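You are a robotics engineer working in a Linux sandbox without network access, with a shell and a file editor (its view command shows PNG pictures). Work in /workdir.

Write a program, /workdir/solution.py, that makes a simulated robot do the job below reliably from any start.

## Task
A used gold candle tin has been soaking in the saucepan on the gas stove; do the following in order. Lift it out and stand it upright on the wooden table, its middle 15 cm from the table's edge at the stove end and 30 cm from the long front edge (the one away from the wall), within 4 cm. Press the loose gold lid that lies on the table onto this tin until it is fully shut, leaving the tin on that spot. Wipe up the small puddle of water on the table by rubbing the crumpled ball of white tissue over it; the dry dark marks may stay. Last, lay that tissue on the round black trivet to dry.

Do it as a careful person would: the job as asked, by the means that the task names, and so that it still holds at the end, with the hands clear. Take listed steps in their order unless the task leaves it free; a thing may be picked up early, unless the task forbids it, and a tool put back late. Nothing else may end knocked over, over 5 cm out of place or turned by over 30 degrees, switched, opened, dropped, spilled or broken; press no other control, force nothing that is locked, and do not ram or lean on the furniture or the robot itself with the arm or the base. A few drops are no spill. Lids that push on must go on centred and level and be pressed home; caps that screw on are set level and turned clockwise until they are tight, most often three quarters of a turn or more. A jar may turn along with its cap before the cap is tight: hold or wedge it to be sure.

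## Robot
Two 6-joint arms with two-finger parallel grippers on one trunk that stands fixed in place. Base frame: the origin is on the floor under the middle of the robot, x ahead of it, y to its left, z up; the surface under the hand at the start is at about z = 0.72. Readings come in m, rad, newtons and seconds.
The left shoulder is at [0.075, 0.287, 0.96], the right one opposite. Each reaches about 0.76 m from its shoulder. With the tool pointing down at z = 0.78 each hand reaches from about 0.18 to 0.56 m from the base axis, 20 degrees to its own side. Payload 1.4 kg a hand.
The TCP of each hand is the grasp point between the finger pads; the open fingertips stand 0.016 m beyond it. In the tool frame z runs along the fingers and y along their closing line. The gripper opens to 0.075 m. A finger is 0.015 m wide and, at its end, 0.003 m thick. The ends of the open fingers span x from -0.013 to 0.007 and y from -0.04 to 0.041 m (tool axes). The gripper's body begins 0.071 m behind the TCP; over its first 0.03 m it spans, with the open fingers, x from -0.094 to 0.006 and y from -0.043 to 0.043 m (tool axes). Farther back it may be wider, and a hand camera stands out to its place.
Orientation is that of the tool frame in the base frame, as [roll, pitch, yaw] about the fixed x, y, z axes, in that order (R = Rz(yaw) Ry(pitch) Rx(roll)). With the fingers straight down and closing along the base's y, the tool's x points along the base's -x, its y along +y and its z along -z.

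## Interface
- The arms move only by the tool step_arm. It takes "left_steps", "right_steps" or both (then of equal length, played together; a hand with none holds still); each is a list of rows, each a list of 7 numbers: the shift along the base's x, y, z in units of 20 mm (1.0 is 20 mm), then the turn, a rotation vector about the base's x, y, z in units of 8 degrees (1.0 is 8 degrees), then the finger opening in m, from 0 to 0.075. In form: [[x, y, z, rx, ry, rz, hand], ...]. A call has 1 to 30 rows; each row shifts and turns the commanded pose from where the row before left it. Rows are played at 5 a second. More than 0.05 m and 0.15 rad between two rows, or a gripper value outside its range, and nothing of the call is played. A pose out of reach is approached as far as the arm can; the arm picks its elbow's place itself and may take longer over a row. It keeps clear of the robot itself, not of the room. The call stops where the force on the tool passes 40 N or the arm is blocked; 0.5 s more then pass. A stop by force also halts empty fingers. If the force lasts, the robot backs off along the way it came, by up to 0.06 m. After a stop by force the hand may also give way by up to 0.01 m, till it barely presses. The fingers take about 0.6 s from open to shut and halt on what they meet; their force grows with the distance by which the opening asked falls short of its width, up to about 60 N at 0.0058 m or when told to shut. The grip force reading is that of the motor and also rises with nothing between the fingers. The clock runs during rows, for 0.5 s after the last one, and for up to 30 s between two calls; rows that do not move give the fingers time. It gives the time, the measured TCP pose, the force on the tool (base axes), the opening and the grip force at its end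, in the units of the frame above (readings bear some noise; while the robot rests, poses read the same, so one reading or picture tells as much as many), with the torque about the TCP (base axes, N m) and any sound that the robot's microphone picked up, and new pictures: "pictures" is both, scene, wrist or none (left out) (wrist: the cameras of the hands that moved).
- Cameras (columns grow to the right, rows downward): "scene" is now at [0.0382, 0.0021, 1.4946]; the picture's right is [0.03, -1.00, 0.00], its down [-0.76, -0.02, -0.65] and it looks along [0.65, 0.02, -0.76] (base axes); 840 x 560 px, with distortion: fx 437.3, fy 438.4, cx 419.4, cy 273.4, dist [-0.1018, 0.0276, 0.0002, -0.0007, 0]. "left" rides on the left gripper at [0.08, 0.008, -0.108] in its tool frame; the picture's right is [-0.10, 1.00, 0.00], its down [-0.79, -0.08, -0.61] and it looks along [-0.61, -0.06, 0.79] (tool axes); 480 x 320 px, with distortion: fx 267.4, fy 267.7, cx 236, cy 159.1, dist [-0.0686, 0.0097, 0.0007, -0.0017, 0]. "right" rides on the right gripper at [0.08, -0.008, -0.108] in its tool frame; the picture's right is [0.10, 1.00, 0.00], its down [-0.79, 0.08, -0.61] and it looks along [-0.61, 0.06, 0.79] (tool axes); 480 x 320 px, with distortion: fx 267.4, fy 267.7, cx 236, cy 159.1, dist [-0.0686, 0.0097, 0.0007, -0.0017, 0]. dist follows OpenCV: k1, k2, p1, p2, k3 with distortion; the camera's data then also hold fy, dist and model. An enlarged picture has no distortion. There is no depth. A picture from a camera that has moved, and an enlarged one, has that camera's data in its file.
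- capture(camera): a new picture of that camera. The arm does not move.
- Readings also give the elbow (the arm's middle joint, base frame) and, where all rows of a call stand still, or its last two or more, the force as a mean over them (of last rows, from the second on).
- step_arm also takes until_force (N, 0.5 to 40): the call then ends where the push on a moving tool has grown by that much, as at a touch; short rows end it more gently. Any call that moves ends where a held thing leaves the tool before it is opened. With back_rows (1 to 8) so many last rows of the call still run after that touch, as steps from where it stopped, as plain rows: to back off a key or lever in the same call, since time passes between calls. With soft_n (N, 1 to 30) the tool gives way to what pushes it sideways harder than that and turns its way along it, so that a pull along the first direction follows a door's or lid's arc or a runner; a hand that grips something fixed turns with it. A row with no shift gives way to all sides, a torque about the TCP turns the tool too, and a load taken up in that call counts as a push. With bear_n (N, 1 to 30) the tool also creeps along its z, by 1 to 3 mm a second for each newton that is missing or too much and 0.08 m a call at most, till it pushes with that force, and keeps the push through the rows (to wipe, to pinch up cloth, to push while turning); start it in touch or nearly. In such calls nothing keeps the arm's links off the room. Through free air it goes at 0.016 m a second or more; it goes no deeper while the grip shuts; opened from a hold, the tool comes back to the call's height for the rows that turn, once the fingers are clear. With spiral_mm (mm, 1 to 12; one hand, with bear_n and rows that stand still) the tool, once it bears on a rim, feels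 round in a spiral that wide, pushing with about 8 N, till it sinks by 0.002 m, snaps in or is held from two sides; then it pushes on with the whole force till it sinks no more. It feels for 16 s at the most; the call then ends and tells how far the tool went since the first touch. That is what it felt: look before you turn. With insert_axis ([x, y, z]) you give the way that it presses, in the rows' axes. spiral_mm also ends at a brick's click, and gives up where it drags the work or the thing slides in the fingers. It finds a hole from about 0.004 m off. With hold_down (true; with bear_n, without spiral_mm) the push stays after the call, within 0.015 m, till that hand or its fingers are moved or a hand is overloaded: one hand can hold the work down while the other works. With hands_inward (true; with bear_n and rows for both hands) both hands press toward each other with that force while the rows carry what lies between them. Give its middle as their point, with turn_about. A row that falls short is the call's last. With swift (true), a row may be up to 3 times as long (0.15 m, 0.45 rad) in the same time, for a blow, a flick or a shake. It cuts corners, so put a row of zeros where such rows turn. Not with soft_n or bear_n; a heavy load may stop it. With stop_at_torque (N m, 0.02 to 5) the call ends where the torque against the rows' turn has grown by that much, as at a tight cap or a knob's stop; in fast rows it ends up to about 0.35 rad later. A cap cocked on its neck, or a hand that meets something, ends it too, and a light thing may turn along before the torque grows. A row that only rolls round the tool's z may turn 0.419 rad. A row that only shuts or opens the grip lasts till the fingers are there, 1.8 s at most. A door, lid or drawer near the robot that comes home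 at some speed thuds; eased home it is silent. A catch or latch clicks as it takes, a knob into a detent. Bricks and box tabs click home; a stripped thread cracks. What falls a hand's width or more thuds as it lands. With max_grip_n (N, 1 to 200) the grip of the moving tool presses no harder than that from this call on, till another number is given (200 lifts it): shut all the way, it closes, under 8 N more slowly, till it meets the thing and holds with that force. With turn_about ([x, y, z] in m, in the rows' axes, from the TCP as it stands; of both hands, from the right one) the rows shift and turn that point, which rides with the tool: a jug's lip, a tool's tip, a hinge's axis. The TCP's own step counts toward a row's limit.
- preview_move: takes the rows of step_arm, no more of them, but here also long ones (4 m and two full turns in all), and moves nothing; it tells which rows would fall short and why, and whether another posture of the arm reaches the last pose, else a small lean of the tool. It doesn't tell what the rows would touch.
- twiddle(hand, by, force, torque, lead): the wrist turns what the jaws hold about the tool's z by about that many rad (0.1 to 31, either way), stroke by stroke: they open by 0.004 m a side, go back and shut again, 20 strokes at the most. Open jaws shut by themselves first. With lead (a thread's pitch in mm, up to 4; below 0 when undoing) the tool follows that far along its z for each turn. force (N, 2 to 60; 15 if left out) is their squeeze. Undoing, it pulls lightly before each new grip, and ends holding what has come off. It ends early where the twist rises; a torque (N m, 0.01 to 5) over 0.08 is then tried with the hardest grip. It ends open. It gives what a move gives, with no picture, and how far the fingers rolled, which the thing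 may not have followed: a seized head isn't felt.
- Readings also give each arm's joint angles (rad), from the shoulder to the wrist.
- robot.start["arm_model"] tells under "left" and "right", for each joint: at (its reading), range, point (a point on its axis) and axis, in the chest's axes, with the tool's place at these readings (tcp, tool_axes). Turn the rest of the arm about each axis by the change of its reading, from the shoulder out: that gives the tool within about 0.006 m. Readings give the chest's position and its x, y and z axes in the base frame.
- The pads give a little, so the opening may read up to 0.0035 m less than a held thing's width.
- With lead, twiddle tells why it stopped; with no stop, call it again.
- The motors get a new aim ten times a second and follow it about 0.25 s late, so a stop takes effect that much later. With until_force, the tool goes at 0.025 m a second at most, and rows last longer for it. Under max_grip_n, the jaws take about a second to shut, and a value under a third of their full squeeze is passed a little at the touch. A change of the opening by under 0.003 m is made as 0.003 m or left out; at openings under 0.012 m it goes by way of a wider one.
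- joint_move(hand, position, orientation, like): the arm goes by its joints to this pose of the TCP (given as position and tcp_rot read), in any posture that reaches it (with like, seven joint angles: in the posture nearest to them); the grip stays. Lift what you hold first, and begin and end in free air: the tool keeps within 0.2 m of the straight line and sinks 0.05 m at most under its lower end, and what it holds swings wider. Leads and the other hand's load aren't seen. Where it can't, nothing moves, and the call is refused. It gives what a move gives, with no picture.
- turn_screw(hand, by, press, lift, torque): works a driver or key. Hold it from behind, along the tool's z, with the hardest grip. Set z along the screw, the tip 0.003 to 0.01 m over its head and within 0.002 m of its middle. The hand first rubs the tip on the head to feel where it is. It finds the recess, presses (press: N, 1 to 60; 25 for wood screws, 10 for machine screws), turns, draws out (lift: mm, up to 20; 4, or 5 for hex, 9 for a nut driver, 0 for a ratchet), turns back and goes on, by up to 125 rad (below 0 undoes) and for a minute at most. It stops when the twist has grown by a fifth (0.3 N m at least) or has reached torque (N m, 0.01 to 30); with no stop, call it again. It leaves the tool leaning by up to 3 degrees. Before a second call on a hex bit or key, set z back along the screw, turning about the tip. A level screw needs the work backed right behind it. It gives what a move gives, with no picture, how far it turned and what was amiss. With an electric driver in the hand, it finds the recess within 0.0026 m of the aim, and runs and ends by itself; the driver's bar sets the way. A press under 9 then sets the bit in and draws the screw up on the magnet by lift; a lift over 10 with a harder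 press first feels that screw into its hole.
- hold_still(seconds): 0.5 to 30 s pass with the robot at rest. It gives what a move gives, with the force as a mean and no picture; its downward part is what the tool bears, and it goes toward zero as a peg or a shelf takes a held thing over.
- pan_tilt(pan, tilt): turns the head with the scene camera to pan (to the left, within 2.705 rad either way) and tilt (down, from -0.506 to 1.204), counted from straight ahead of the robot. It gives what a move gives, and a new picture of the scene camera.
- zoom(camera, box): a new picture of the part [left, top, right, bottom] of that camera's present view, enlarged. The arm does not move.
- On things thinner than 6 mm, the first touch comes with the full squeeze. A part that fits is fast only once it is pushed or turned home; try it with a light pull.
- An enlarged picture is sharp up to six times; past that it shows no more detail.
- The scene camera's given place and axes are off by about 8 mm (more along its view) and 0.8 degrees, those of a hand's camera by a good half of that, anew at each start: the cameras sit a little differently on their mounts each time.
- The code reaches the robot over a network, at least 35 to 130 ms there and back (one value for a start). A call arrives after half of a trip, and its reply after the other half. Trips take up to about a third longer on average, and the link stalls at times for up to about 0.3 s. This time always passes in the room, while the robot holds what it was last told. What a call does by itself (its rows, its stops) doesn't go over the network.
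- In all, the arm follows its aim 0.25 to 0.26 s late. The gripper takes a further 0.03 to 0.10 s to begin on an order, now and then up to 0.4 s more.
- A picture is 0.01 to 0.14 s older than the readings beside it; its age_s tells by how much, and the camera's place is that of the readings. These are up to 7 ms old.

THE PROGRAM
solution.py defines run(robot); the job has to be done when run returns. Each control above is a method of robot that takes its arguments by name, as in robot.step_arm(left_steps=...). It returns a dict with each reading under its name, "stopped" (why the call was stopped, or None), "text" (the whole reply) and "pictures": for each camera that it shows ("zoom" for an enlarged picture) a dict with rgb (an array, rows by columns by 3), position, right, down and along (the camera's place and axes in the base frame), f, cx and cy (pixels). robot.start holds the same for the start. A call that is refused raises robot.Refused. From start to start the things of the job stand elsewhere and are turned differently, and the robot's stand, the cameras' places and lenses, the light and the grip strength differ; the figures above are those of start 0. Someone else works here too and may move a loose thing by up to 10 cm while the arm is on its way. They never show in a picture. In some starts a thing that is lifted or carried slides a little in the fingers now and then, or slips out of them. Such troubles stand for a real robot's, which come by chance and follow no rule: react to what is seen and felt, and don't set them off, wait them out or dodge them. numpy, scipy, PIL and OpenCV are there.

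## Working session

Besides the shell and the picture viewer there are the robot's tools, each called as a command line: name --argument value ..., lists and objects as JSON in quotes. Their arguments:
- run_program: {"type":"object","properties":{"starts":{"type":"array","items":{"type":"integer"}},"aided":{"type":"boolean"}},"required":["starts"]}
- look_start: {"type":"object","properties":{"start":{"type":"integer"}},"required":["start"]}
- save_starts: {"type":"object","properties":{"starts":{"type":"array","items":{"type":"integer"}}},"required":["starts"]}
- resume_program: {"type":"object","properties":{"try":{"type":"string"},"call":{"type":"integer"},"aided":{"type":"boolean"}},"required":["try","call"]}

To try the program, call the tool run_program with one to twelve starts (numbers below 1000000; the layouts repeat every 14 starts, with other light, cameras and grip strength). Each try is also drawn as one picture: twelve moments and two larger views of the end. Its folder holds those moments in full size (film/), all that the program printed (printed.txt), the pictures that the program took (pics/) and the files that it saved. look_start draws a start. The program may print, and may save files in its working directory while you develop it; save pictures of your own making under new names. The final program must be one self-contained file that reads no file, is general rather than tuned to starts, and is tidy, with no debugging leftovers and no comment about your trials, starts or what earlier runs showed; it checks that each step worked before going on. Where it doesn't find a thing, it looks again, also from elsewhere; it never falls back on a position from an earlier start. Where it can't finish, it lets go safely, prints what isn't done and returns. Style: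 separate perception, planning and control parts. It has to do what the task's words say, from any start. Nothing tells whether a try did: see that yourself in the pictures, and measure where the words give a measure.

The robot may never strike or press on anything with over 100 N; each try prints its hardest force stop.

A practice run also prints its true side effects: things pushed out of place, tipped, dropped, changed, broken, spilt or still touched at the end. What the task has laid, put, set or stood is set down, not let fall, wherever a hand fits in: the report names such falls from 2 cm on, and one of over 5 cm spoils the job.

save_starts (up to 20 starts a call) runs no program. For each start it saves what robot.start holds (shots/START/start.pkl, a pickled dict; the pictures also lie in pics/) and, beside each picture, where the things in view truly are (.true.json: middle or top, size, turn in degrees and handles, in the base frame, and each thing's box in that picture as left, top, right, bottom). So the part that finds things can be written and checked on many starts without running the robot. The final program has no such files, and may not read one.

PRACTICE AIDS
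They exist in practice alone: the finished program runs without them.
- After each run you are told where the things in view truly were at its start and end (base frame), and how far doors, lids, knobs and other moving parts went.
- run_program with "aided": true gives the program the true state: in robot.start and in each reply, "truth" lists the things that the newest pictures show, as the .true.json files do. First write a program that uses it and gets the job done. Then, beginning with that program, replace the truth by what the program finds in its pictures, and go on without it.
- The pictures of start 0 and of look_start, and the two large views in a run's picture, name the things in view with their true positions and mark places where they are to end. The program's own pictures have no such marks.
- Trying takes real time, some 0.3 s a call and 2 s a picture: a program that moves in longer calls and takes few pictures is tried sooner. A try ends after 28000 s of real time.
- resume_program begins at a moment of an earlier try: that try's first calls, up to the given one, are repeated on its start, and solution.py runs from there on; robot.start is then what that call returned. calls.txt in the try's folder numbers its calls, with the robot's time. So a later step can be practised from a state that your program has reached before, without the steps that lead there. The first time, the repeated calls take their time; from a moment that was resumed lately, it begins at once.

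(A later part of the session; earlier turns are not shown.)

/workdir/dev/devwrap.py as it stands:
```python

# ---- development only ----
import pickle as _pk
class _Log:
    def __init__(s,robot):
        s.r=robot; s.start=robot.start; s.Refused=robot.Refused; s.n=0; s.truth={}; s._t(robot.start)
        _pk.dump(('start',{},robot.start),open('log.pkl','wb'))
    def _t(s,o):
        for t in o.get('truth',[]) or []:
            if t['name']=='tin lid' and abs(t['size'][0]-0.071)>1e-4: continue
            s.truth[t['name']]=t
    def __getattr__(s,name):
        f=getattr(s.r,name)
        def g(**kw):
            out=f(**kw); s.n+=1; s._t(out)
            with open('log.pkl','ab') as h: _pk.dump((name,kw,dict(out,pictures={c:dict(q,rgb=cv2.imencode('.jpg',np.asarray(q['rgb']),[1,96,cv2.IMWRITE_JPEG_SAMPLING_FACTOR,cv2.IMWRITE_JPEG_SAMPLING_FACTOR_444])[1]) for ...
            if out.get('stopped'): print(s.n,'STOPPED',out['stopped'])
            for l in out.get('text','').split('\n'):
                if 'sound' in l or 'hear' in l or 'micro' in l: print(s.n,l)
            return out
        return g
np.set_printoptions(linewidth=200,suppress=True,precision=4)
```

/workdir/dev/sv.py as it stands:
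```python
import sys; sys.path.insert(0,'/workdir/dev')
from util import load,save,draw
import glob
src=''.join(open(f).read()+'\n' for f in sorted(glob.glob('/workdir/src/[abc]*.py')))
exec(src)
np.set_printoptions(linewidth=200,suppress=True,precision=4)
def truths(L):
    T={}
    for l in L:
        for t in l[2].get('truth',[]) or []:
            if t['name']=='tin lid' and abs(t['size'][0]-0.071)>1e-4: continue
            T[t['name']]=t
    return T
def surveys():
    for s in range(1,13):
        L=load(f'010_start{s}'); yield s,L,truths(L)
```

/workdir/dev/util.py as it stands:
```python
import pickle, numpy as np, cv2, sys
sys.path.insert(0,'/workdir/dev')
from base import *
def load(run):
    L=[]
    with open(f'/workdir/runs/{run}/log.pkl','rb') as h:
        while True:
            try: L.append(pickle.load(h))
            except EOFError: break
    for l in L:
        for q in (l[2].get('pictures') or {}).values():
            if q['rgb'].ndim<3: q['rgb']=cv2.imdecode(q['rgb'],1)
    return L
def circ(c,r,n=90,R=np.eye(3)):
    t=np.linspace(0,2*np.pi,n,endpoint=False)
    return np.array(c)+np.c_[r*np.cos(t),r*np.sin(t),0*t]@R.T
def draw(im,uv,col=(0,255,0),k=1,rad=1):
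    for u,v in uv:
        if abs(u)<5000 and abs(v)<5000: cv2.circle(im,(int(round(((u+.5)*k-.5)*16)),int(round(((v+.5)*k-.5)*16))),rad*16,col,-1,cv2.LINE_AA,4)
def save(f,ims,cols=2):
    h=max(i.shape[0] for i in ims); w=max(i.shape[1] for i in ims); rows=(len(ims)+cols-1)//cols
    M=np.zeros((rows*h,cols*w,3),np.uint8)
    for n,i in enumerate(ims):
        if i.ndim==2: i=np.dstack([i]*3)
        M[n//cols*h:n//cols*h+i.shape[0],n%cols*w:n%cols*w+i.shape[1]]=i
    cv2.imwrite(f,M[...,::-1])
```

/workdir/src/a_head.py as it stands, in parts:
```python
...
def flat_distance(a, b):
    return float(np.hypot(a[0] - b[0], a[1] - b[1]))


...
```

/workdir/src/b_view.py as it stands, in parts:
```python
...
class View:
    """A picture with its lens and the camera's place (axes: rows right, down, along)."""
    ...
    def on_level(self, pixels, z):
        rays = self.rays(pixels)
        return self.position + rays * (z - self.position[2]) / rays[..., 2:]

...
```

View /workdir/dev/b.png

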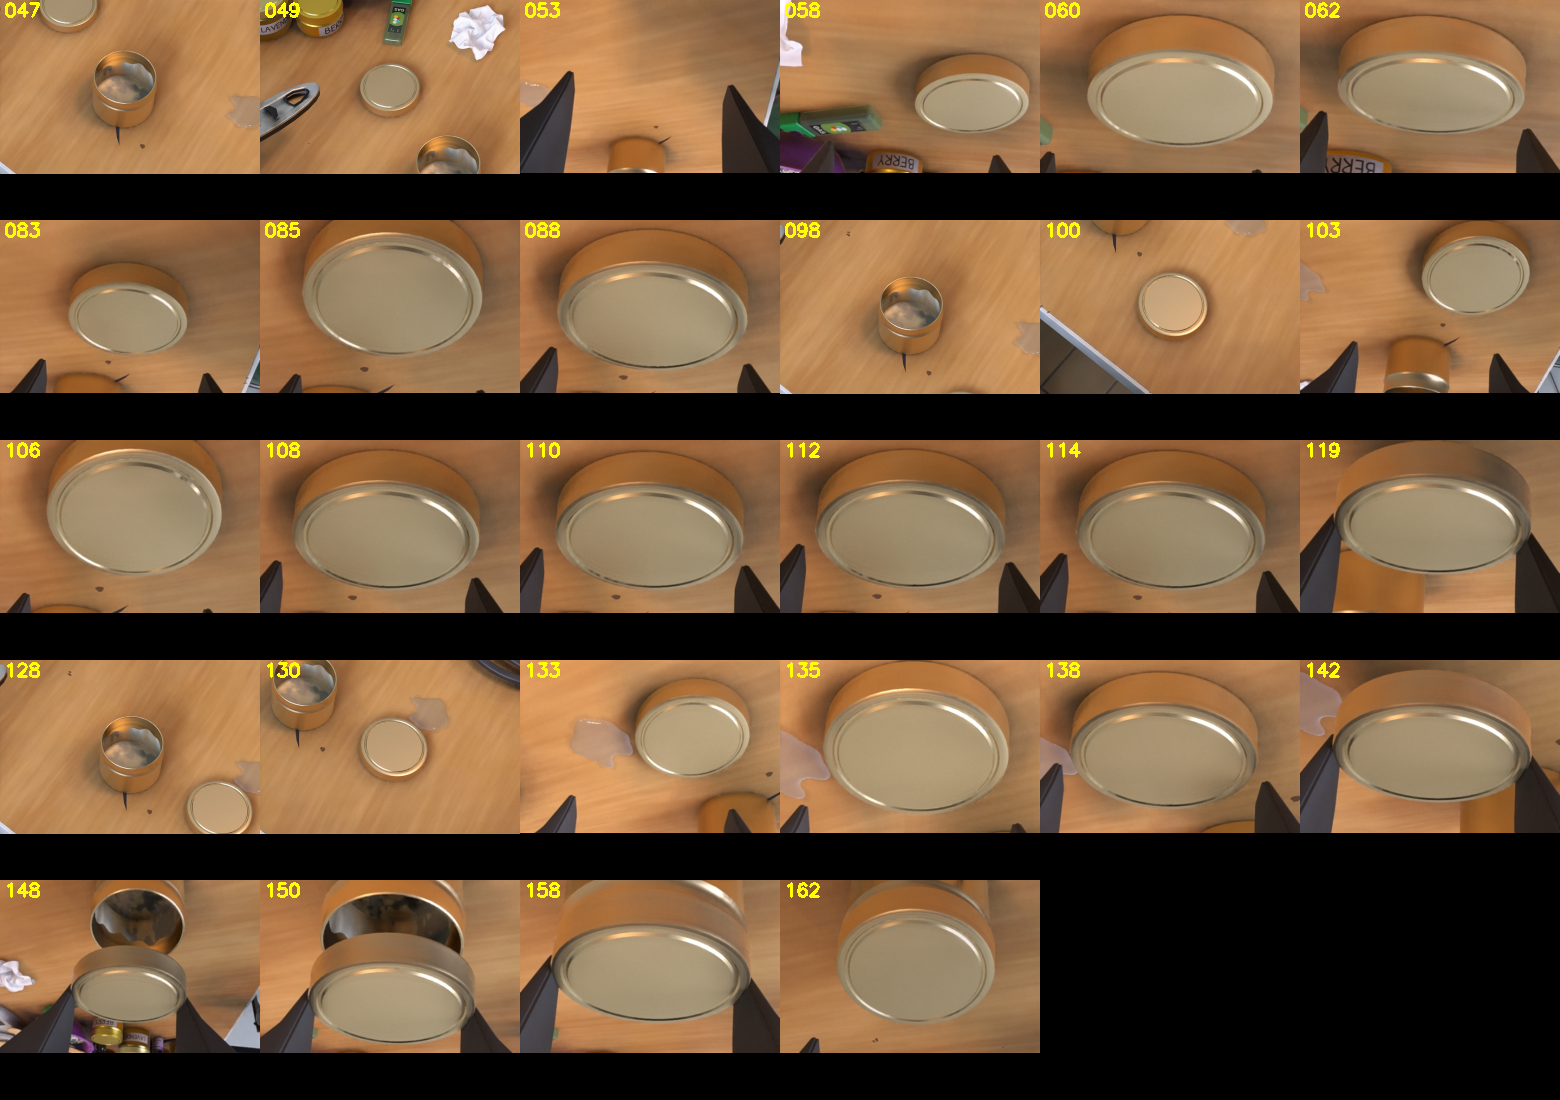

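```bash
cd /workdir/dev; for f in w1 w2 w3 w4 w5 w6 w7 w8 w9 w10 w11 w12 w13 w14 w15 e7 e8 e9 e10 e11; do echo "=== $f ($(wc -l < $f.py))"; head -c 900 $f.py; echo; done | cut -c1-200; ls ../runs | tail -40
```

```text
=== w1 (14)
from sv import *
import json
r=sys.argv[1]; P=[]
for f in sorted(glob.glob(f'../runs/{r}/pics/*_zoom.png')):
    p=json.load(open(f[:-3]+'json'))
    if p['position'][2]>1.3: p['rgb']=cv2.imread(f)[...,::-1]; v=View(p); p['c']=v.on_level(v.size/2,.72); p['n']=f[-13:]; P.append(p)
films=[p for p in P if p['f']<2350 and flat_distance(p['c'],[0.425,-0.228])<0.075]
ims=[]
for p in films:
    h,w=p['rgb'].shape[:2]; im=cv2.resize(p['rgb'][h//2-230:h//2+230,w//2-230:w//2+230],(500,500)).copy(); cv2.putText(im,p['n'],(4,16),0,0.55,(255,255,0),1); ims.append(im)
ims=ims[:5]
H=sorted(glob.glob(f'../runs/{r}/pics/*_right.png'))[-1]
ims.append(cv2.resize(cv2.imread(H)[:,80:400,::-1],(500,500)).copy())
save('a.png',ims,3)

=== w2 (18)
from sv import *
import json,os
N=170; C=9; ims=[]
def enh(m): return np.clip((m-np.median(m,(0,1)))*3+128,0,255).astype(np.uint8)
for r in sys.argv[1:]:
    row=[]
    for f in sorted(glob.glob(f'../runs/{r}/pics/*_zoom.png')):
        p=json.load(open(f[:-3]+'json'))
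        if p['position'][2]<1.3: continue
        p['rgb']=cv2.imread(f)[...,::-1]; v=View(p); c=v.on_level(v.size/2,.72)
        if flat_distance(c,[0.42,-0.228])>0.055: continue
        t=TopView(v,c,0.1,0.2/N/2); px=v.project(t.points).astype(np.float32)
        m=cv2.remap(np.asarray(p['rgb']).copy(),px[...,0],px[...,1],cv2.INTER_LINEAR,borderMode=cv2.BORDER_REPLICATE)
        im=cv2.resize(enh(m)[::-1,::-1],(N,N),interpolation=cv2.INTER_AREA).copy()
        cv2.putText(im,r[:3]+'_'+r[9:]+':'+os.path.basename(f)[:3],(2,12),0,0.42,(255,255,0),1); row.append(im)
    if len(row)>C: row=[row[i] for i in np.linspace(0,len(r
=== w3 (16)
from sv import *
import json,os,pickle
N=400; out={}
for d in sorted(glob.glob('../runs/0[345]*')):
    r=os.path.basename(d); P=[]
    for f in sorted(glob.glob(f'{d}/pics/*_zoom.png')):
        p=json.load(open(f[:-3]+'json'))
        if p['position'][2]<1.3 or p['f']>3200: continue
        p['rgb']=cv2.imread(f)[...,::-1]; v=View(p); c=v.on_level(v.size/2,.72)
        if flat_distance(c,[0.42,-0.228])>0.05: continue
        if P and (flat_distance(c,P[0][0])>0.003): continue
        t=TopView(v,P[0][0] if P else c,0.1,0.2/N); px=v.project(t.points).astype(np.float32)
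        m=cv2.remap(np.asarray(p['rgb']).copy(),px[...,0],px[...,1],cv2.INTER_LINEAR,borderMode=cv2.BORDER_REPLICATE)[::-1,::-1]
        P.append((c,m.copy()))
    if len(P)>2: out[r]=P
pickle.dump(out,open('/tmp/films.pkl','wb')); print(len(out),[(k,len(v)) for k,v in out.items()][:80])

=== w4 (23)
from sv import *
import pickle
D=pickle.load(open('/tmp/films.pkl','rb')); L=K=M=0; H=[]
for r,P in D.items():
    def t(m):
        l=np.log(cv2.GaussianBlur(m.astype(np.float32),(0,0),1)+1); return l-np.median(l,(0,1))
    a=t(P[0][1]); pud=(a[...,2]-a[...,0]>0.2); lab,n=ndimage.label(pud); 
    if n==0: continue
    sub=lab[150:250,150:250]; 
    if not sub.any(): continue
    pud=lab==np.bincount(sub[sub>0]).argmax()
    if not 3500<pud.sum()<7000: continue
    c=np.array(ndimage.center_of_mass(pud)); big=ndimage.binary_dilation(pud,iterations=10)
    w=(~big).astype(np.float32); base=a.copy(); base[big]=(cv2.GaussianBlur(a*w[...,None],(0,0),25)/cv2.GaussianBlur(w,(0,0),25)[...,None])[big]
    for _,m in P[1:]:
        d=t(m)-base; d=ndimage.shift(d,(200-c[0],200-c[1],0),order=0); blue=d[...,2]-d[...,0]
        wet=ndimage.binary_erosion((blue>0.17)&(blue<0.6),iterations=2); H.append
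=== w5 (18)
from sv import *
N=170; C=9; ims=[]
def enh(m): return np.clip((m-np.median(m,(0,1)))*3+128,0,255).astype(np.uint8)
for r in sys.argv[1:]:
    row=[]
    try: L=load(r)
    except Exception as e: print(r,e); continue
    for n,l in enumerate(L):
        if l[0]!='zoom' or l[1]['camera']!='scene': continue
        p=l[2]['pictures']['zoom']; v=View(p); c=v.on_level(v.size/2,.72)
        if flat_distance(c,[0.42,-0.228])>0.04: continue
        t=TopView(v,c,0.07,0.14/N/2); px=v.project(t.points).astype(np.float32)
        m=cv2.remap(np.asarray(p['rgb']).copy(),px[...,0],px[...,1],cv2.INTER_LINEAR,borderMode=cv2.BORDER_REPLICATE)
        im=cv2.resize(enh(m)[::-1,::-1],(N,N),interpolation=cv2.INTER_AREA).copy()
        cv2.putText(im,r[:3]+'_'+r[9:]+':'+str(n),(2,12),0,0.42,(255,255,0),1); row.append(im)
    if len(row)>C: row=[row[i] for i in np.linspace(0,len(row)-1,C).round().astype(int
=== w6 (10)
from sv import *
import pickle
D=pickle.load(open('/tmp/films.pkl','rb')); ims=[]
def t(m):
    l=np.log(cv2.GaussianBlur(m.astype(np.float32),(0,0),0.8)+1); return l-np.median(np.r_[l[:40].reshape(-1,3),l[:,:40].reshape(-1,3)],0)
for r in ('055_start32','055_start18'):
    P=D[r]; a=t(P[0][1])
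    for k in (1,3,6,11):
        d=t(P[k][1])-a; im=np.clip(160+d*500,0,255).astype(np.uint8).copy(); cv2.putText(im,f'{r} {k}',(2,14),0,0.5,(255,255,0),1); ims.append(im)
save('b.png',ims,4)

=== w7 (3)
from sv import *
for r in ('012_start0','013_start0','034_start32','049_start18','055_start18'):
    L=load(r); print(r,[(n,l[2]['right_finger_gap'],l[2]['right_grip_force'],l[2]['left_grip_force']) for n,l in enumerate(L) if 'right_finger_gap' in l[2] and l[2]['right_finger_gap']<0.02][::12][:8]

=== w8 (17)
from sv import *
ims=[]
for r in sys.argv[1:]:
    L=load(r); out=[]; row=[]; t=0; T=None
    for n,l in enumerate(L):
        t=l[2].get('time',t)
        if l[0]!='zoom' or l[1]['camera']!='scene': continue
        T=[x for x in l[2].get('truth',[]) if x['name']=='crumpled tissue']
        p=l[2]['pictures']['zoom']; rgb=np.asarray(p['rgb']).astype(np.float32); b=cv2.GaussianBlur(rgb,(0,0),1.5)
        m=(b[...,2]>0.85*b[...,0])&(b.min(-1)>95); m=ndimage.binary_opening(m,iterations=5); lab,k=ndimage.label(m)
        if not k or p['f']<2600: continue
        m=lab==np.bincount(lab[lab>0]).argmax()
        if m.sum()<6000: continue
        g=np.percentile(b[...,1][m],[50,90,98]); out.append(f'{n}:t{t:.0f} {g.round().astype(int)}')
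        c=np.array(ndimage.center_of_mass(m)); im=cv2.resize(cv2.getRectSubPix(rgb.astype(np.uint8),(360,360),(c[1],c[0])),(130,130)).copy(); cv2.putText(im,f'
=== w9 (8)
from sv import *
ims=[]
for r,ns in (('031_start18',(12,50)),('032_start18',(64,)),('034_start32',(4,6)),('036_start32',(25,))):
    L=load(r)
    for n in ns:
        p=L[n][2]['pictures']['zoom']; im=np.asarray(p['rgb']); print(r,n,im.shape,p['position'],p['f'])
        im=cv2.resize(im,(520,int(520*im.shape[0]/im.shape[1]))).astype(np.float32); im=np.clip((im-np.median(im,(0,1)))*2+128,0,255).astype(np.uint8); cv2.putText(im,f'{r}:{n}',(2,14),0,0.5,(255,255,
save('b.png',ims,3)

=== w10 (21)
from sv import *
N=200; ims=[]; C=8
def t(m):
    l=np.log(cv2.GaussianBlur(m.astype(np.float32),(0,0),0.6)+1); return l-np.median(np.r_[l[:30].reshape(-1,3),l[:,:30].reshape(-1,3)],0)
for r in sys.argv[1:]:
    row=[]; side=[]; L=load(r)
    for n,l in enumerate(L):
        if l[0]!='zoom': continue
        p=l[2]['pictures']['zoom']; v=View(p)
        if l[1]['camera']=='left':
            im=np.asarray(p['rgb'])[150:240,60:450][::-1,::-1].astype(np.float32); im=cv2.resize(im,(N,120)); side.append(np.clip((im-np.median(im,(0,1)))*2+128,0,255).astype(np.uint8)); continue
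        if l[1]['camera']!='scene': continue
        c=v.on_level(v.size/2,.72)
        if flat_distance(c,[0.42,-0.228])>0.04: continue
        T=TopView(v,c,0.065,0.13/N/2); px=v.project(T.points).astype(np.float32)
        m=cv2.remap(np.asarray(p['rgb']).copy(),px[...,0],px[...,1],cv2.INTER_LINEAR,borderMode=cv2.BOR
=== w11 (37)
from sv import *
N=400
def tops(r,c0=None):
    out=[]; t=0
    for n,l in enumerate(load(r)):
        t=l[2].get('time',t)
        if l[0]!='zoom' or l[1]['camera']!='scene': continue
        p=l[2]['pictures']['zoom']; v=View(p); c=v.on_level(v.size/2,.72)
        if flat_distance(c,[0.42,-0.228])>0.04: continue
        if c0 is None: c0=c
        T=TopView(v,c0,0.1,0.2/N); px=v.project(T.points).astype(np.float32)
        m=cv2.remap(np.asarray(p['rgb']).copy(),px[...,0],px[...,1],cv2.INTER_LINEAR,borderMode=cv2.BORDER_REPLICATE)[::-1,::-1]
        out.append((n,t,np.log(cv2.GaussianBlur(m.astype(np.float32),(0,0),1.2)+1)))
    return out,c0
def base(r):
    P,c0=tops(r); a=P[0][2]; d=a-np.median(a,(0,1)); lab,_=ndimage.label(d[...,2]-d[...,0]>0.17); pud=lab==lab[200,200]
    big=ndimage.binary_dilation(pud,iterations=9); inner=ndimage.binary_erosion(pud,iterations=5); ring=ndimage.bi
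=== w12 (17)
from sv import *
ims=[]
for r in sys.argv[1:]:
    row=[]; L=load(r)
    for n,l in enumerate(L):
        if l[0]!='zoom': continue
        p=l[2]['pictures']['zoom']; v=View(p)
        if l[1]['camera']=='left':
            im=np.asarray(p['rgb'])[130:320,60:400][::-1,::-1].astype(np.float32); im=cv2.resize(im,(320,200)); im=np.clip((im-128)*1.4+120,0,255).astype(np.uint8).copy(); cv2.putText(im,r[:3]+'_'+r[9
        if l[1]['camera']!='scene': continue
        c=v.on_level(v.size/2,.72)
        if flat_distance(c,[0.42,-0.228])>0.04: continue
        T=TopView(v,c,0.05,0.1/400); px=v.project(T.points).astype(np.float32)
        m=cv2.remap(np.asarray(p['rgb']).copy(),px[...,0],px[...,1],cv2.INTER_LINEAR,borderMode=cv2.BORDER_REPLICATE)[::-1,::-1]
        top=cv2.resize(np.clip((m-np.median(m,(0,1)))*3+128,0,255).astype
=== w13 (9)
from sv import *
ims=[]
for r,ns in (('061_start32',(35,67)),('061_start18',(54,)),('060_start32',(49,121)),('060_start18',(57,))):
    L=load(r)
    for n in ns:
        im=np.asarray(L[n][2]['pictures']['zoom']['rgb'])[160:240,95:355][::-1,::-1].astype(np.float32); im=cv2.resize(im,(520,320),interpolation=cv2.INTER_CUBIC); im=np.clip((im-160)*2.2+140,0,255).a
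for r,n in (('061_start32',65),('061_start18',52),('060_start32',47)):
    im=np.asarray(load(r)[n][2]['pictures']['zoom']['rgb']); ims.append(cv2.resize(im,(480,320)))
save('b.png',ims,3)

=== w14 (17)
from sv import *
ims=[]
for r in sys.argv[1:]:
    L=load(r); tops=[]; row=[]
    for n,l in enumerate(L):
        if l[0]!='zoom': continue
        p=l[2]['pictures']['zoom']; v=View(p)
        if l[1]['camera']=='left':
            im=np.asarray(p['rgb'])[165:255,130:430][::-1,::-1].astype(np.float32); im=cv2.resize(im,(390,230),interpolation=cv2.INTER_CUBIC); im=np.clip((im-140)*1.7+125,0,255).astype(np.uint8).copy(
        if l[1]['camera']!='scene': continue
        c=v.on_level(v.size/2,.72)
        if flat_distance(c,[0.42,-0.228])>0.04: continue
        T=TopView(v,c+[0.015,0,0],0.06,0.12/460); px=v.project(T.points).astype(np.float32)
        m=cv2.remap(np.asarray(p['rgb']).copy(),px[...,0],px[...,1],cv2.INTER_LINEAR,borderMode=cv2.BORDER_REPLICATE)[::-1,::-1]
        tops.append(
=== w15 (21)
from sv import *
import json,os
ims=[]
for r in sys.argv[1:]:
    out=[]
    for f in sorted(glob.glob(f'../runs/{r}/pics/*_zoom.png')):
        p=json.load(open(f[:-3]+'json'))
        if p['position'][2]<1.3: continue
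        rgb=cv2.imread(f)[...,::-1]; p['rgb']=rgb; v=View(p); c=v.on_level(v.size/2,.73)
        if c[1]>-0.05 or c[0]<0.45: continue
        h,w=rgb.shape[:2]; crop=rgb[h//2-170:h//2+170,w//2-170:w//2+170]; b=cv2.GaussianBlur(crop.astype(np.float32),(0,0),1.5)
        m=ndimage.binary_opening((b[...,2]>0.8*b[...,0])&(b.min(-1)>95),iterations=5); lab,k=ndimage.label(m)
        if not k: continue
        m=lab==np.bincount(lab[lab>0]).argmax()
        if m.sum()<6000 or np.linalg.norm(np.array(ndimage.center_of_mass(m))-170)>45: continue
        out.append((np.percentile(b[...,1][m],[50,90,98]),crop))
    if len(out)<2: print(r,'-'); continue
    q=out[-1][0]/out[0][0]; pr
=== e7 (11)
def run(robot):
    b=_Log(robot); link=Link(b); L,Rr=Arm(link,'left'),Arm(link,'right'); r=np.radians
    L.go(np.array([0.26,0.48,0.99]),tool_axes(r(20),r(10)),0.2,False)
    Rr.go(np.array([0.24,-0.52,0.99]),tool_axes(r(-30),r(10)),0.2,False)
    v=View(link.call('pan_tilt',pan=-0.1,tilt=1.0)['pictures']['scene'])
    T=b.truth
    link.call('zoom',camera='scene',box=v.box_around(Ring(np.array(T['used tin']['centre'])+[0,0,0.04],UP,0.11).points(8)))
    link.call('zoom',camera='scene',box=v.box_around(Ring(np.array(T['tin lid']['centre']),UP,0.06).points(8)))
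    link.call('zoom',camera='scene',box=v.box_around(Ring(np.array(T['crumpled tissue']['centre']),UP,0.06).points(8)))
    link.call('zoom',camera='scene',box=v.box_around(Ring(np.array(T['table middle']['top'])+[-0.14,-0.05,0],UP,0.08).points(8)))
    print({k:t.get('centre',t.get('top')) for k,t in T.items()})

=== e8 (38)
def run(robot):
    b=_Log(robot); link=Link(b); L,A=Arm(link,'left'),Arm(link,'right'); r=np.radians
    L.go(np.array([0.26,0.48,0.99]),tool_axes(r(20),r(10)),0.2,False)
    A.go(np.array([0.24,-0.52,0.99]),tool_axes(r(-30),r(10)),0.2,False)
    v=View(link.call('pan_tilt',pan=-0.1,tilt=1.0)['pictures']['scene'])
    pan=find_pan(v); top=whole_top(v,TABLE_Z); tb=find_table(top,pan); tv=find_trivet(v,tb); ti=find_tissue(whole_top(v,0.73),tb.spot); w=find_water(top,tb,0.0002)[0]
    def tr(tag):
        t=b.truth['crumpled tissue']; print(b.n,tag,'tcp',A.pose()[0],'gap',A.gap(),'F',A.read('ft_force'),{k:t[k] for k in t if k not in('name','box','corners')})
    def shot(P,tag):
        link.call('zoom',camera='scene',box=v.box_around(Ring(P,UP,0.06).points(8))); link.call('capture',camera='right'); tr(tag)
    c=tb.spot+[0.0,-0.12,0.1]
    A.go(c+UP*0.08,tool_axes(r(0),r(15)),0.2,False); 
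=== e9 (20)
def run(robot):
    b=_Log(robot); now=robot.start
    old=_pk.load(open('/workdir/runs/011_start0/log.pkl','rb'))[2]
    b.start=old; link=Link(b); A=Arm(link,'right'); link.readings=now; A.aim=A.pose(); r=np.radians
    v=View(link.call('capture',camera='scene')['pictures']['scene'])
    def tr(tag):
        t=b.truth['crumpled tissue']; print(b.n,tag,'tcp',A.pose()[0],'gap',A.gap(),'F',A.read('ft_force'),t['centre'],t['top_z'],t['lies_open'])
    def shot(P,tag):
        link.call('zoom',camera='scene',box=v.box_around(Ring(P,UP,0.06).points(8))); link.call('capture',camera='right'); tr(tag)
    P=np.array([0.658,-0.157,0.73]); yaw=r(13.5); tilt=r(40); R=tool_axes(yaw,tilt); H=heading(yaw)
    A.go(P+UP*0.025-0.005*H,R,0.05); A.touch_down(0.04); shot(P,'touched')
    A.fingers(0.0,max_grip_n=20); shot(P,'pinched')
    z0=A.pose()[0][2]
    A.shift(UP*0.04); shot(P,'lifted')
    W=np.a
=== e10 (22)
def run(robot):
    b=_Log(robot); now=robot.start
    old=_pk.load(open('/workdir/runs/011_start0/log.pkl','rb'))[2]
    b.start=old; link=Link(b); A=Arm(link,'right'); link.readings=now; A.aim=A.pose(); r=np.radians; A.opening=0.0
    v=View(link.call('capture',camera='scene')['pictures']['scene'])
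    W=np.array([0.416,-0.228,0.72])
    def tr(tag):
        t=b.truth['crumpled tissue']; print(b.n,tag,'tcp',A.pose()[0],'gap',A.gap(),'F',A.read('ft_force'),t['centre'],t['top_z'],t['lies_open'])
    def shot(P,tag):
        link.call('zoom',camera='scene',box=v.box_around(Ring(P,UP,0.09).points(8))); link.call('capture',camera='right'); tr(tag)
    tilt,lift,off=r(TILT),LIFT,OFF
    yw=A.kinematics.bearing(W); R=tool_axes(yw,tilt); H=heading(yw); S=heading(yw+np.pi/2); C=W-off*H
    A.go(at_height(C,0.78),R,0.12)
    for k in range(4):
        pts=wiping_strokes(Ring(C,UP,0.025).points(8
=== e11 (24)
def setup(robot):
    global b,link,A,v,W,r,yw,H,S
    b=_Log(robot); now=robot.start
    old=_pk.load(open('/workdir/runs/011_start0/log.pkl','rb'))[2]
    b.start=old; link=Link(b); A=Arm(link,'right'); link.readings=now; A.aim=A.pose(); r=np.radians; A.opening=0.0
    v=View(link.call('capture',camera='scene')['pictures']['scene'])
    W=np.array([0.416,-0.228,0.72]); yw=A.kinematics.bearing(W); H=heading(yw); S=heading(yw+np.pi/2)
def tr(tag):
    t=b.truth['crumpled tissue']; print(b.n,tag,'tcp',A.pose()[0],'gap',A.gap(),'F',A.read('ft_force'),t['centre'],t['top_z'],t['lies_open'])
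def shot(P,tag,hand=True):
    link.call('zoom',camera='scene',box=v.box_around(Ring(P,UP,0.07).points(8)))
    if hand: link.call('capture',camera='right')
    tr(tag)
def run(robot):
    setup(robot); R=tool_axes(yw,r(15))
    for k in range(3):
        for i in range(3): link.call('hold_still',seconds=
048_start85
049_start18
049_start32
050_start18
051_start18
052_start100
052_start101
053_start101
053_start80
053_start81
053_start87
054_start102
054_start103
054_start110
054_start113
055_start18
055_start32
056_start18
057_start16
057_start18
057_start69
057_start80
058_start18
059_start104
059_start105
059_start106
059_start107
059_start108
059_start109
060_start18
060_start32
061_start18
061_start32
062_start18
063_start18
064_start18
065_start111
065_start112
065_start114
065_start115
```

```bash
cd /workdir; sed -n 1,46p solution.py; sed -n 575,604p solution.py; sed -n 686,706p solution.py; sed -n 876,920p solution.py; cat dev/mk.sh; sed -n 165,260p runs/065_start111/calls.txt | tr '\n' ';'
```

```text
"""Lift a candle tin out of a saucepan, lid it, wipe up a puddle and lay the tissue on the trivet.

Parts: geometry, perception (pictures -> places), planning (places -> hand poses),
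control (hand poses -> motor rows) and the job, which ties them together.
Lengths are in metres, angles in radians, places in the robot's base frame.
"""
from collections import Counter
from contextlib import suppress
from dataclasses import dataclass
from itertools import product
from typing import Callable

import cv2
import numpy as np
from scipy import ndimage
from scipy.spatial import KDTree
from scipy.spatial.transform import Rotation

TABLE_Z = 0.72
TIN_RADIUS, TIN_HEIGHT = 0.034, 0.054
RIM_RADIUS = 0.033
LID_RADIUS, LID_HEIGHT = 0.0355, 0.012
PAN_RADIUS, PAN_FLOOR_Z, PAN_RIM_Z = 0.090, 0.748, 0.829
HANDLE_END, HANDLE_HALF_WIDTH = 0.24, 0.014
TRIVET_RADIUS, TRIVET_HEIGHT = 0.09, 0.018
TISSUE_Z = TABLE_Z + 0.01
TISSUE_LEAD = 0.03  # how far the middle of the pinched tissue lies ahead of the fingertips
WIPED_RADIUS = 0.13  # how far from the puddle's middle the rubbing may spread water
SPOT_FROM_END, SPOT_FROM_FRONT = 0.15, 0.30
EDGING = 0.009  # how far inside the table's white edge its wood seems to end
# Colours as (tint, tolerance); see tints().
WOOD_TINT = (0.0, 0.0, -0.1), (0.10, 0.20, 0.6)
LID_TINT = (0.19, 0.39, 0.10), (0.085, 0.18, 0.4)
WATER_TINT = (0.10, 0.33, -0.02), (0.08, 0.17, 0.25)
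OPEN = 0.075
TIP = np.array([0.007, 0.0, 0.016])  # the fingertips' corner on the camera's side, tool frame
UP = np.array([0.0, 0.0, 1.0])


class Setback(Exception):
    """A step did not work out; the job looks again and decides what to do next."""


# ----------------------------------------------------------------------------------------------
# Geometry
# ----------------------------------------------------------------------------------------------
    aside = (points - fingertips) @ heading(yaw + np.pi / 2)
    return float(np.clip(0.4 * (aside.min() + aside.max()), -0.02, 0.02))


def find_water(top, table, least_area):
    """The wet patches: as bright as the wood round them but greyer."""
    wet = ndimage.binary_opening(top.like(WATER_TINT) > 0.5) & table.holds(top.points, 0.01)
    return [patch for patch in top.patches(wet, least_area, 0.008) if patch.alone > 0.8]


def find_film(view, scene, middle, radius, tin):
    """The places within the radius where water still stands; wood that is merely damp keeps its colour."""
    top = TopView(view, middle, radius, 0.0005)
    blueness = top.tint[..., 1]
    wet = ndimage.binary_opening((blueness > 0.18) & (blueness < 0.5) & (top.tint[..., 2] > -0.6), iterations=2)
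    points = top.points[wet & top.seen]
    keep = (np.linalg.norm(points - middle, axis=1) < radius) & scene.table.holds(points, 0.015)
    for z in np.linspace(TABLE_Z, tin.centre[2], 5):
        hidden = view.on_level(view.project(at_height(tin.centre, z)), TABLE_Z)
        keep &= np.linalg.norm(points - hidden, axis=1) > tin.radius + 0.01
    return Patch(points[keep], keep.sum() * top.pitch ** 2, 1.0)


def find_clutter(top, table):
    """The places on the table where something other than bare wood or water shows."""
    covered = ndimage.binary_opening(top.seen & ~top.wood & (top.like(WATER_TINT) < 0.2), iterations=3)
    return top.points[::3, ::3][(covered & table.holds(top.points, 0.015))[::3, ::3]]


@dataclass
        return tissue

    def puddle(self):
        return self.find("the puddle", lambda: max(find_water(self.scene.top, self.scene.table, 0.0003),
                                                   key=lambda patch: patch.area, default=None))

    def trivet(self):
        """The trivet's ring and the direction across its bars."""
        ring = self.find("the trivet", lambda: self.scene.trivet)
        return ring, across_bars(self.enlarge(ring.centre, TRIVET_RADIUS), ring)

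    def film(self, middle, tin):
        """What water still stands round the place."""
        return find_film(self.enlarge(middle, WIPED_RADIUS), self.scene, middle, WIPED_RADIUS, tin)


# ----------------------------------------------------------------------------------------------
# Planning
# ----------------------------------------------------------------------------------------------

STANDOFF = 0.085  # from how far back along its fingers a hand takes its first look at a thing


def spiral(middle, inner, outer, turns):
    """A level way that winds round the middle from one radius to another."""
    shares = np.linspace(0, 1, 12 * turns + 1)
    return np.array([middle + (inner + share * (outer - inner)) * heading(2 * np.pi * turns * share)
                     for share in shares])


def stroke(start, yaw, rubbed, table, rings, length=0.075):
    """A straight way from the start onto wood that is not rubbed yet, on which the tissue trails the fingers."""
    def merit(way):
        fresh = np.linalg.norm(way[:, None] - np.vstack(rubbed), axis=-1).min(1)
        room = min(flat_distance(way[-1], ring.centre) - ring.radius - 0.06 for ring in rings)
        room = min(room, WIPED_RADIUS - 0.02 - flat_distance(way[-1], rubbed[0][0]))
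        return np.minimum(fresh, 0.05).mean() + min(room, 0.0) - 0.1 * ~table.holds(way[-1], 0.06)

    steps = np.linspace(0, length, 10)[:, None]
    return max((start - steps * heading(yaw + swing) for swing in np.radians(np.arange(-80, 81, 10))), key=merit)


def wettest(film):
    """The place where the tissue covers the most of the film."""
    points = film.points[::len(film.points) // 500 + 1]
    near = np.linalg.norm(points[:, None] - points, axis=-1) < 0.02
    return points[near[near.sum(1).argmax()]].mean(0)


def past_handle(start, end, pan):
    """A level way between the places that gives the pan's handle a wide berth."""
    between = np.linspace(start, end, 5)[2:4]
    return [keep_off(point[None], [pan.handle_near(point)], 0.1)[0] for point in between] + [end]


def keep_off(points, rings, margin):
    """The points, moved as far as needed to stay a margin outside the rings."""
    for ring in rings:
        away = (points - ring.centre) * [1, 1, 0]
        points = points + unit(away) * np.maximum(ring.radius + margin - np.linalg.norm(away, axis=1), 0)[:, None]
    return points


# ----------------------------------------------------------------------------------------------
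# Control
# ----------------------------------------------------------------------------------------------
#!/bin/bash
cd /workdir; cat src/[a-f]_*.py dev/devwrap.py dev/$1.py > solution.py; python3 -m py_compile solution.py
165 237.5 s capture;166 238.7 s step_arm;167 239.8 s step_arm;168 240.8 s step_arm;169 241.7 s step_arm;170 242.9 s step_arm;171 244.0 s step_arm;172 244.8 s step_arm;173 250.6 s step_arm;174 252.5 s step_arm;175 254.3 s step_arm;176 256.6 s step_arm;177 256.7 s zoom;178 258.9 s step_arm;179 260.5 s step_arm;180 263.0 s step_arm;181 264.2 s step_arm;182 265.1 s step_arm;183 266.3 s step_arm;184 267.9 s step_arm;185 268.6 s step_arm;186 268.7 s capture;187 275.3 s step_arm;188 281.8 s step_arm;189 288.4 s step_arm;190 291.1 s step_arm;191 297.8 s step_arm;192 304.3 s step_arm;193 310.9 s step_arm;194 317.5 s step_arm;195 324.1 s step_arm;196 325.4 s step_arm;197 332.0 s step_arm;198 338.6 s step_arm;199 345.1 s step_arm;200 347.5 s step_arm;201 349.6 s step_arm;202 352.4 s step_arm;203 352.4 s zoom;204 355.0 s step_arm;205 356.6 s step_arm;206 359.4 s step_arm;207 359.4 s capture;208 363.0 s hold_still;209 369.6 s step_arm;210 376.1 s step_arm;211 382.7 s step_arm;212 385.4 s step_arm;213 387.6 s step_arm;214 390.5 s step_arm;215 390.6 s zoom;216 393.6 s step_arm;217 395.2 s step_arm;218 398.0 s step_arm;219 398.1 s capture;220 401.6 s hold_still;221 408.2 s step_arm;222 414.8 s step_arm;223 421.4 s step_arm;224 424.0 s step_arm;225 426.2 s step_arm;226 428.9 s step_arm;227 429.0 s zoom;228 431.4 s step_arm;229 432.9 s step_arm;230 435.7 s step_arm;231 435.8 s capture;232 439.3 s hold_still;233 445.9 s step_arm;234 452.5 s step_arm;235 459.0 s step_arm;236 461.6 s step_arm;237 463.8 s step_arm;238 466.3 s step_arm;239 466.4 s zoom;240 468.2 s step_arm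;241 469.2 s pan_tilt;242 469.5 s zoom;243 471.1 s step_arm;244 473.9 s step_arm;245 474.8 s step_arm;246 475.8 s step_arm;247 476.7 s step_arm;248 478.3 s step_arm;249 480.2 s step_arm;250 482.0 s step_arm;251 483.6 s step_arm;252 486.5 s step_arm;253 487.6 s pan_tilt;254 487.9 s zoom;255 489.2 s pan_tilt;256 489.6 s zoom;257 490.6 s pan_tilt;258 491.2 s zoom;
```

```bash
cd /workdir/dev; cat > w16.py <<'E'
from sv import *
import json,os
ims=[]; N=310
for r in sys.argv[1:]:
    P=[]
    for f in sorted(glob.glob(f'../runs/{r}/pics/*_zoom.png')):
        p=json.load(open(f[:-3]+'json'))
        if p['position'][2]>1.3: p['rgb']=cv2.imread(f)[...,::-1]; v=View(p); p['c']=v.on_level(v.size/2,.72); P.append(p)
    films=[p for p in P if p['f']<2350 and flat_distance(p['c'],[0.425,-0.228])<0.075]
    def crop(p,s):
        h,w=p['rgb'].shape[:2]; return cv2.resize(p['rgb'][h//2-s:h//2+s,w//2-s:w//2+s],(N,N),interpolation=cv2.INTER_AREA).copy()
    if not ims:
        im=crop(films[0],230); cv2.putText(im,'before',(4,16),0,0.55,(0,0,0),1); ims.append(im)
    im=crop(films[-1],230); cv2.putText(im,r,(4,16),0,0.55,(0,0,0),1); ims.append(im)
save('a.png',ims,4)
E
python3 w16.py 059_start10{4,5,6,7,8,9} 065_start11{1,2,4,5}; cp a.png c.png; python3 w15.py 059_start10{4,5,6,7,8,9} 065_start11{1,2,4,5}; python3 w1.py 065_start111
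```

```text
059_start104 [211. 235. 240.] [154. 182. 188.] [0.73 0.77 0.78]
059_start105 [221. 245. 249.] [169. 198. 204.] [0.77 0.81 0.82]
059_start106 [215. 239. 243.] [167. 193. 203.] [0.78 0.8  0.83]
059_start107 -
059_start108 [217. 236. 239.] [170. 194. 199.] [0.79 0.82 0.83]
059_start109 [223. 246. 250.] [163. 190. 200.] [0.73 0.77 0.8 ]
065_start111 [225. 246. 249.] [153. 177. 180.] [0.68 0.72 0.72]
065_start112 [227. 250. 253.] [151. 172. 178.] [0.66 0.69 0.7 ]
065_start114 [198. 219. 223.] [162. 181. 184.] [0.82 0.83 0.82]
065_start115 [245. 254. 255.] [194. 225. 233.] [0.79 0.89 0.92]
```

View /workdir/dev/c.png

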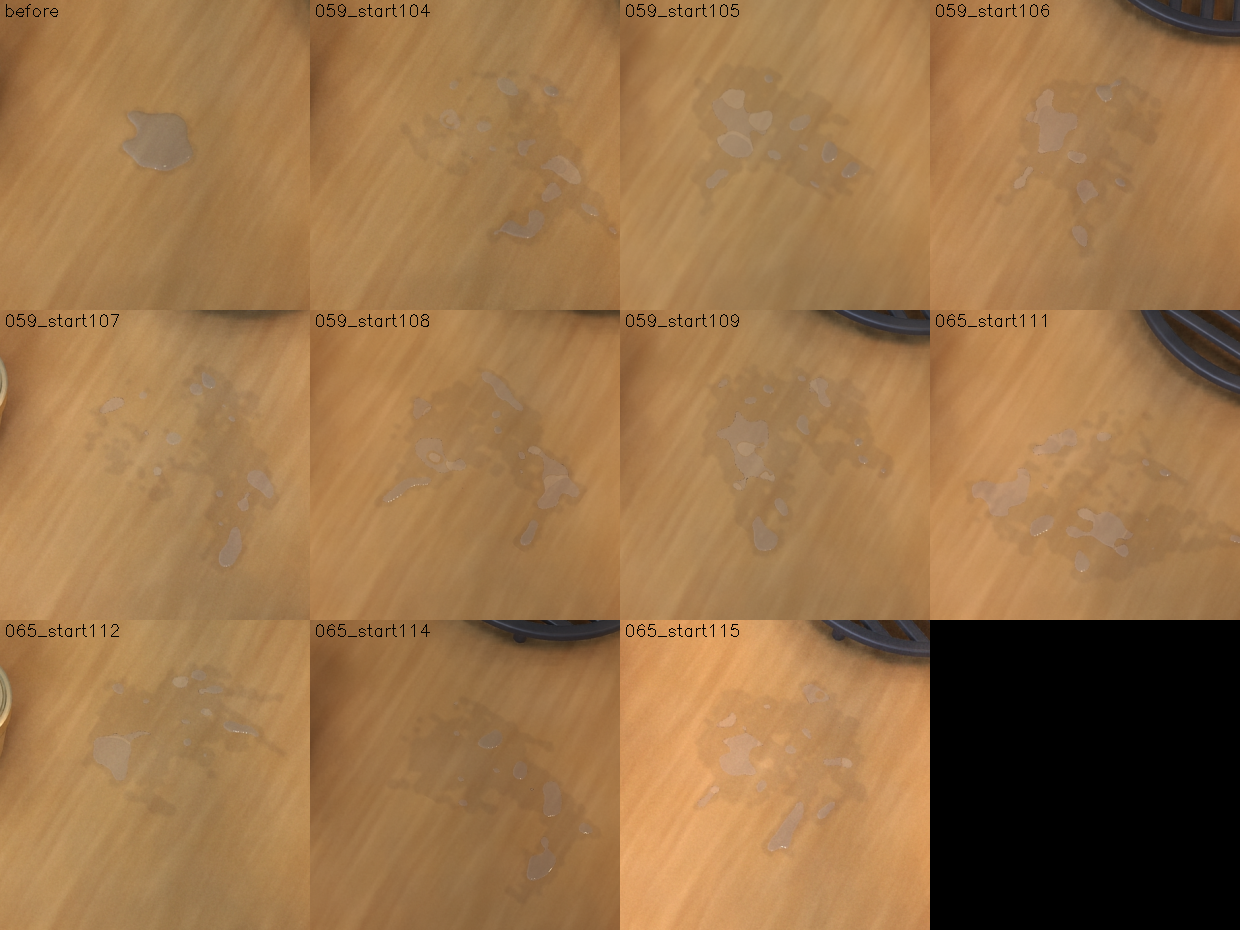

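View /workdir/dev/a.png

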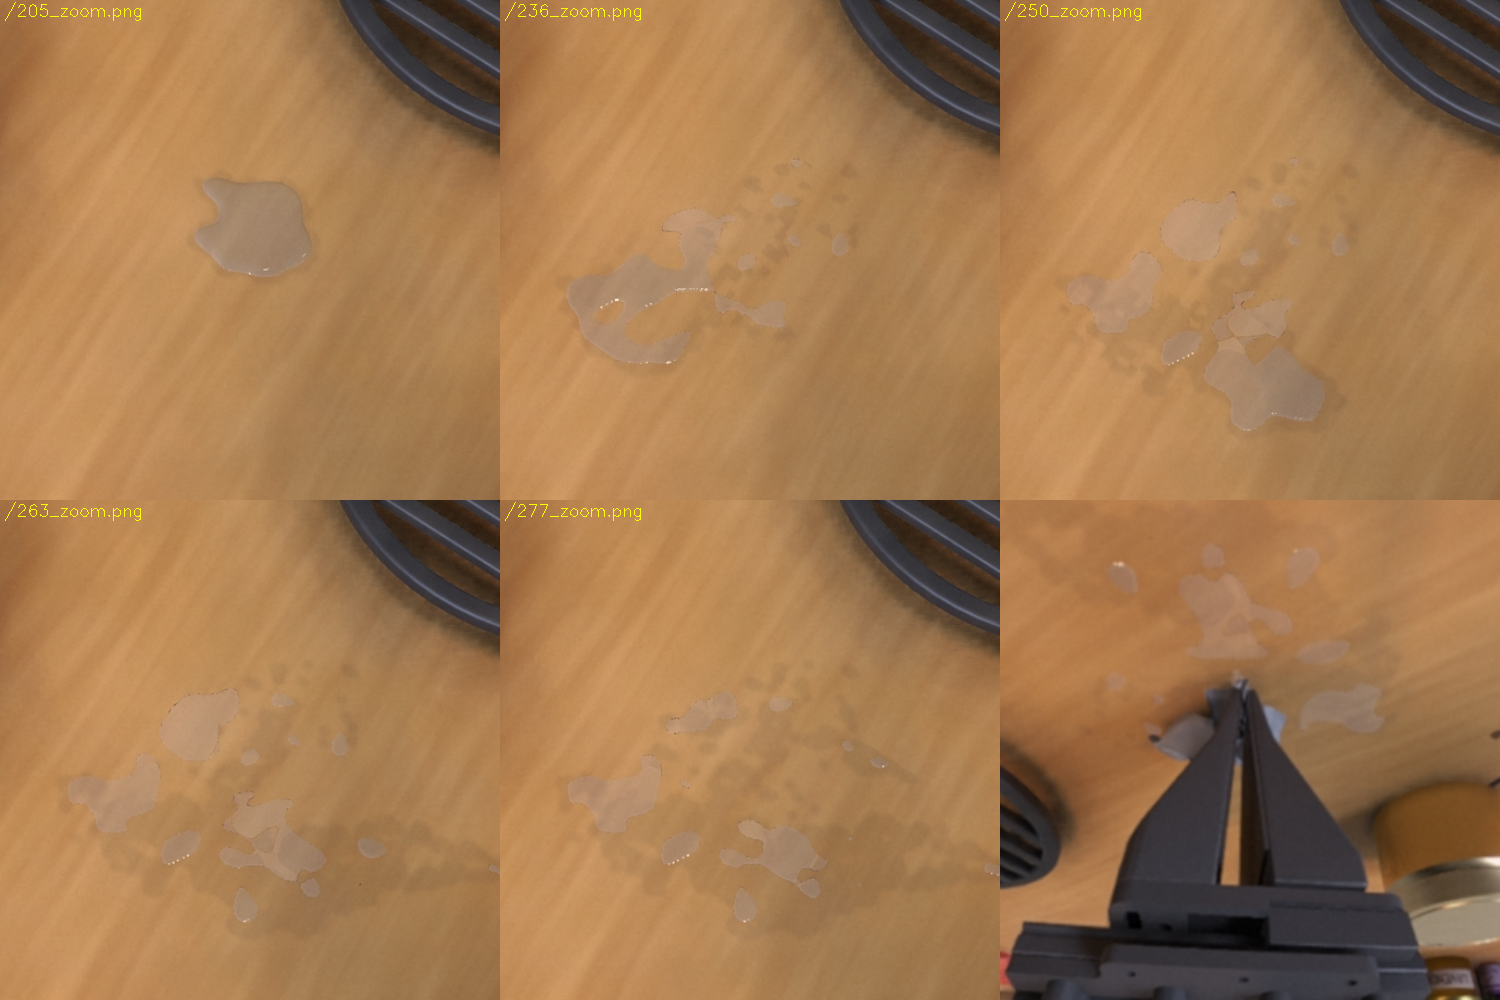

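```bash
cd /workdir/dev; ls -t | head -30; echo; cat devwrap.py; echo ------; cat rs.py; echo ------; cat wbase.py; echo -----; cat sv.py; echo ----; cat final.sh; ls ../src
```

```text
a.png
b.png
c.png
w16.py
w15.py
m3.py
w14.py
m2.py
m1.py
m0.py
w13.py
w12.py
k9.py
w11.py
w10.py
k8.py
final_8ecc.py.txt
w8b.py
w9.py
w8.py
w7.py
w6.py
w5.py
w4.py
w3.py
m1.png
m0.png
w2.py
w1.py
k7.py


# ---- development only ----
import pickle as _pk
class _Log:
    def __init__(s,robot):
        s.r=robot; s.start=robot.start; s.Refused=robot.Refused; s.n=0; s.truth={}; s._t(robot.start)
        _pk.dump(('start',{},robot.start),open('log.pkl','wb'))
    def _t(s,o):
        for t in o.get('truth',[]) or []:
            if t['name']=='tin lid' and abs(t['size'][0]-0.071)>1e-4: continue
            s.truth[t['name']]=t
    def __getattr__(s,name):
        f=getattr(s.r,name)
        def g(**kw):
            out=f(**kw); s.n+=1; s._t(out)
            with open('log.pkl','ab') as h: _pk.dump((name,kw,dict(out,pictures={c:dict(q,rgb=cv2.imencode('.jpg',np.asarray(q['rgb']),[1,96,cv2.IMWRITE_JPEG_SAMPLING_FACTOR,cv2.IMWRITE_JPEG_SAMPLING_FACTOR_444])[1]) for c,q in (out.get('pictures') or {}).items()})),h)
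            if out.get('stopped'): print(s.n,'STOPPED',out['stopped'])
            for l in out.get('text','').split('\n'):
                if 'sound' in l or 'hear' in l or 'micro' in l: print(s.n,l)
            return out
        return g
np.set_printoptions(linewidth=200,suppress=True,precision=4)
------
exec(open('/workdir/dev/j1.py').read())
import os,types
def _load(run):
    L=[]
    with open(f'/workdir/runs/{run}/log.pkl','rb') as h:
        while True:
            try: L.append(_pk.load(h))
            except EOFError: return L
def resume(robot,chain,offset):
    global _b,_job
    L=[]
    for run,call in chain:
        l=_load(run); L=(L+l[1:] if L else l)[:call+1]
    _b=_Log(robot); _b.start=L[0][2]
    for l in L: _b._t(l[2])
    job=_job=Job(_b); job.link.readings=[l[2] for l in L if 'left_position' in l[2]][-1]
    for h in (job.left,job.right):
        p,R=h.aim
        for name,kw,o in L:
            for r in kw.get(h.side+'_steps',[]):
                p=p+np.array(r[:3])*.02; R=turn(np.array(r[3:6])*np.radians(8))@R; h.opening=r[6]
            if o.get('stopped') and h.side+'_steps' in kw: p,R=np.array(o[h.side+'_position']),Rotation.from_euler('xyz',o[h.side+'_tcp_rot']).as_matrix()
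        h.aim=p,R
    job.right.offset=np.array(offset)
    pic=[l for l in L if l[0]=='pan_tilt'][0][2]['pictures']['scene']; pic['rgb']=cv2.imdecode(pic['rgb'],1)
    lo=job.lookout; lo.link=types.SimpleNamespace(call=lambda *a,**k:{'pictures':{'scene':pic}}); job.puddle=lo.puddle(); lo.link=job.link; job.trivet=lo.scene.trivet
    return job
------
def setup(robot):
    global b,link,A,v,W,r,yw,H,S
    b=_Log(robot); now=robot.start
    old=_pk.load(open('/workdir/runs/011_start0/log.pkl','rb'))[2]
    b.start=old; link=Link(b); A=Arm(link,'right'); link.readings=now; A.aim=A.pose(); r=np.radians; A.opening=0.0
    v=View(link.call('capture',camera='scene')['pictures']['scene'])
    W=np.array([0.416,-0.228,0.72]); yw=A.kinematics.bearing(W); H=heading(yw); S=heading(yw+np.pi/2)
def tr(tag):
    t=b.truth['crumpled tissue']; print(b.n,tag,'tcp',A.pose()[0],'gap',A.gap(),'F',A.read('ft_force'),t['centre'],t['top_z'],t['lies_open'])
def shot(P,tag,hand=True):
    link.call('zoom',camera='scene',box=v.box_around(Ring(P,UP,0.07).points(8)))
    if hand: link.call('capture',camera='right')
    tr(tag)
-----
import sys; sys.path.insert(0,'/workdir/dev')
from util import load,save,draw
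import glob
src=''.join(open(f).read()+'\n' for f in sorted(glob.glob('/workdir/src/[abc]*.py')))
exec(src)
np.set_printoptions(linewidth=200,suppress=True,precision=4)
def truths(L):
    T={}
    for l in L:
        for t in l[2].get('truth',[]) or []:
            if t['name']=='tin lid' and abs(t['size'][0]-0.071)>1e-4: continue
            T[t['name']]=t
    return T
def surveys():
    for s in range(1,13):
        L=load(f'010_start{s}'); yield s,L,truths(L)
----
#!/bin/bash
cd /workdir; cat src/[a-f]_*.py | grep -v -e 'note(' -e 'probe(' -e 'tissue_truth(' -e STOP_AFTER_LID > solution.py; python3 -m py_compile solution.py
a_head.py
b_view.py
c_scene.py
d_kin.py
e_ctl.py
f_job.py
```

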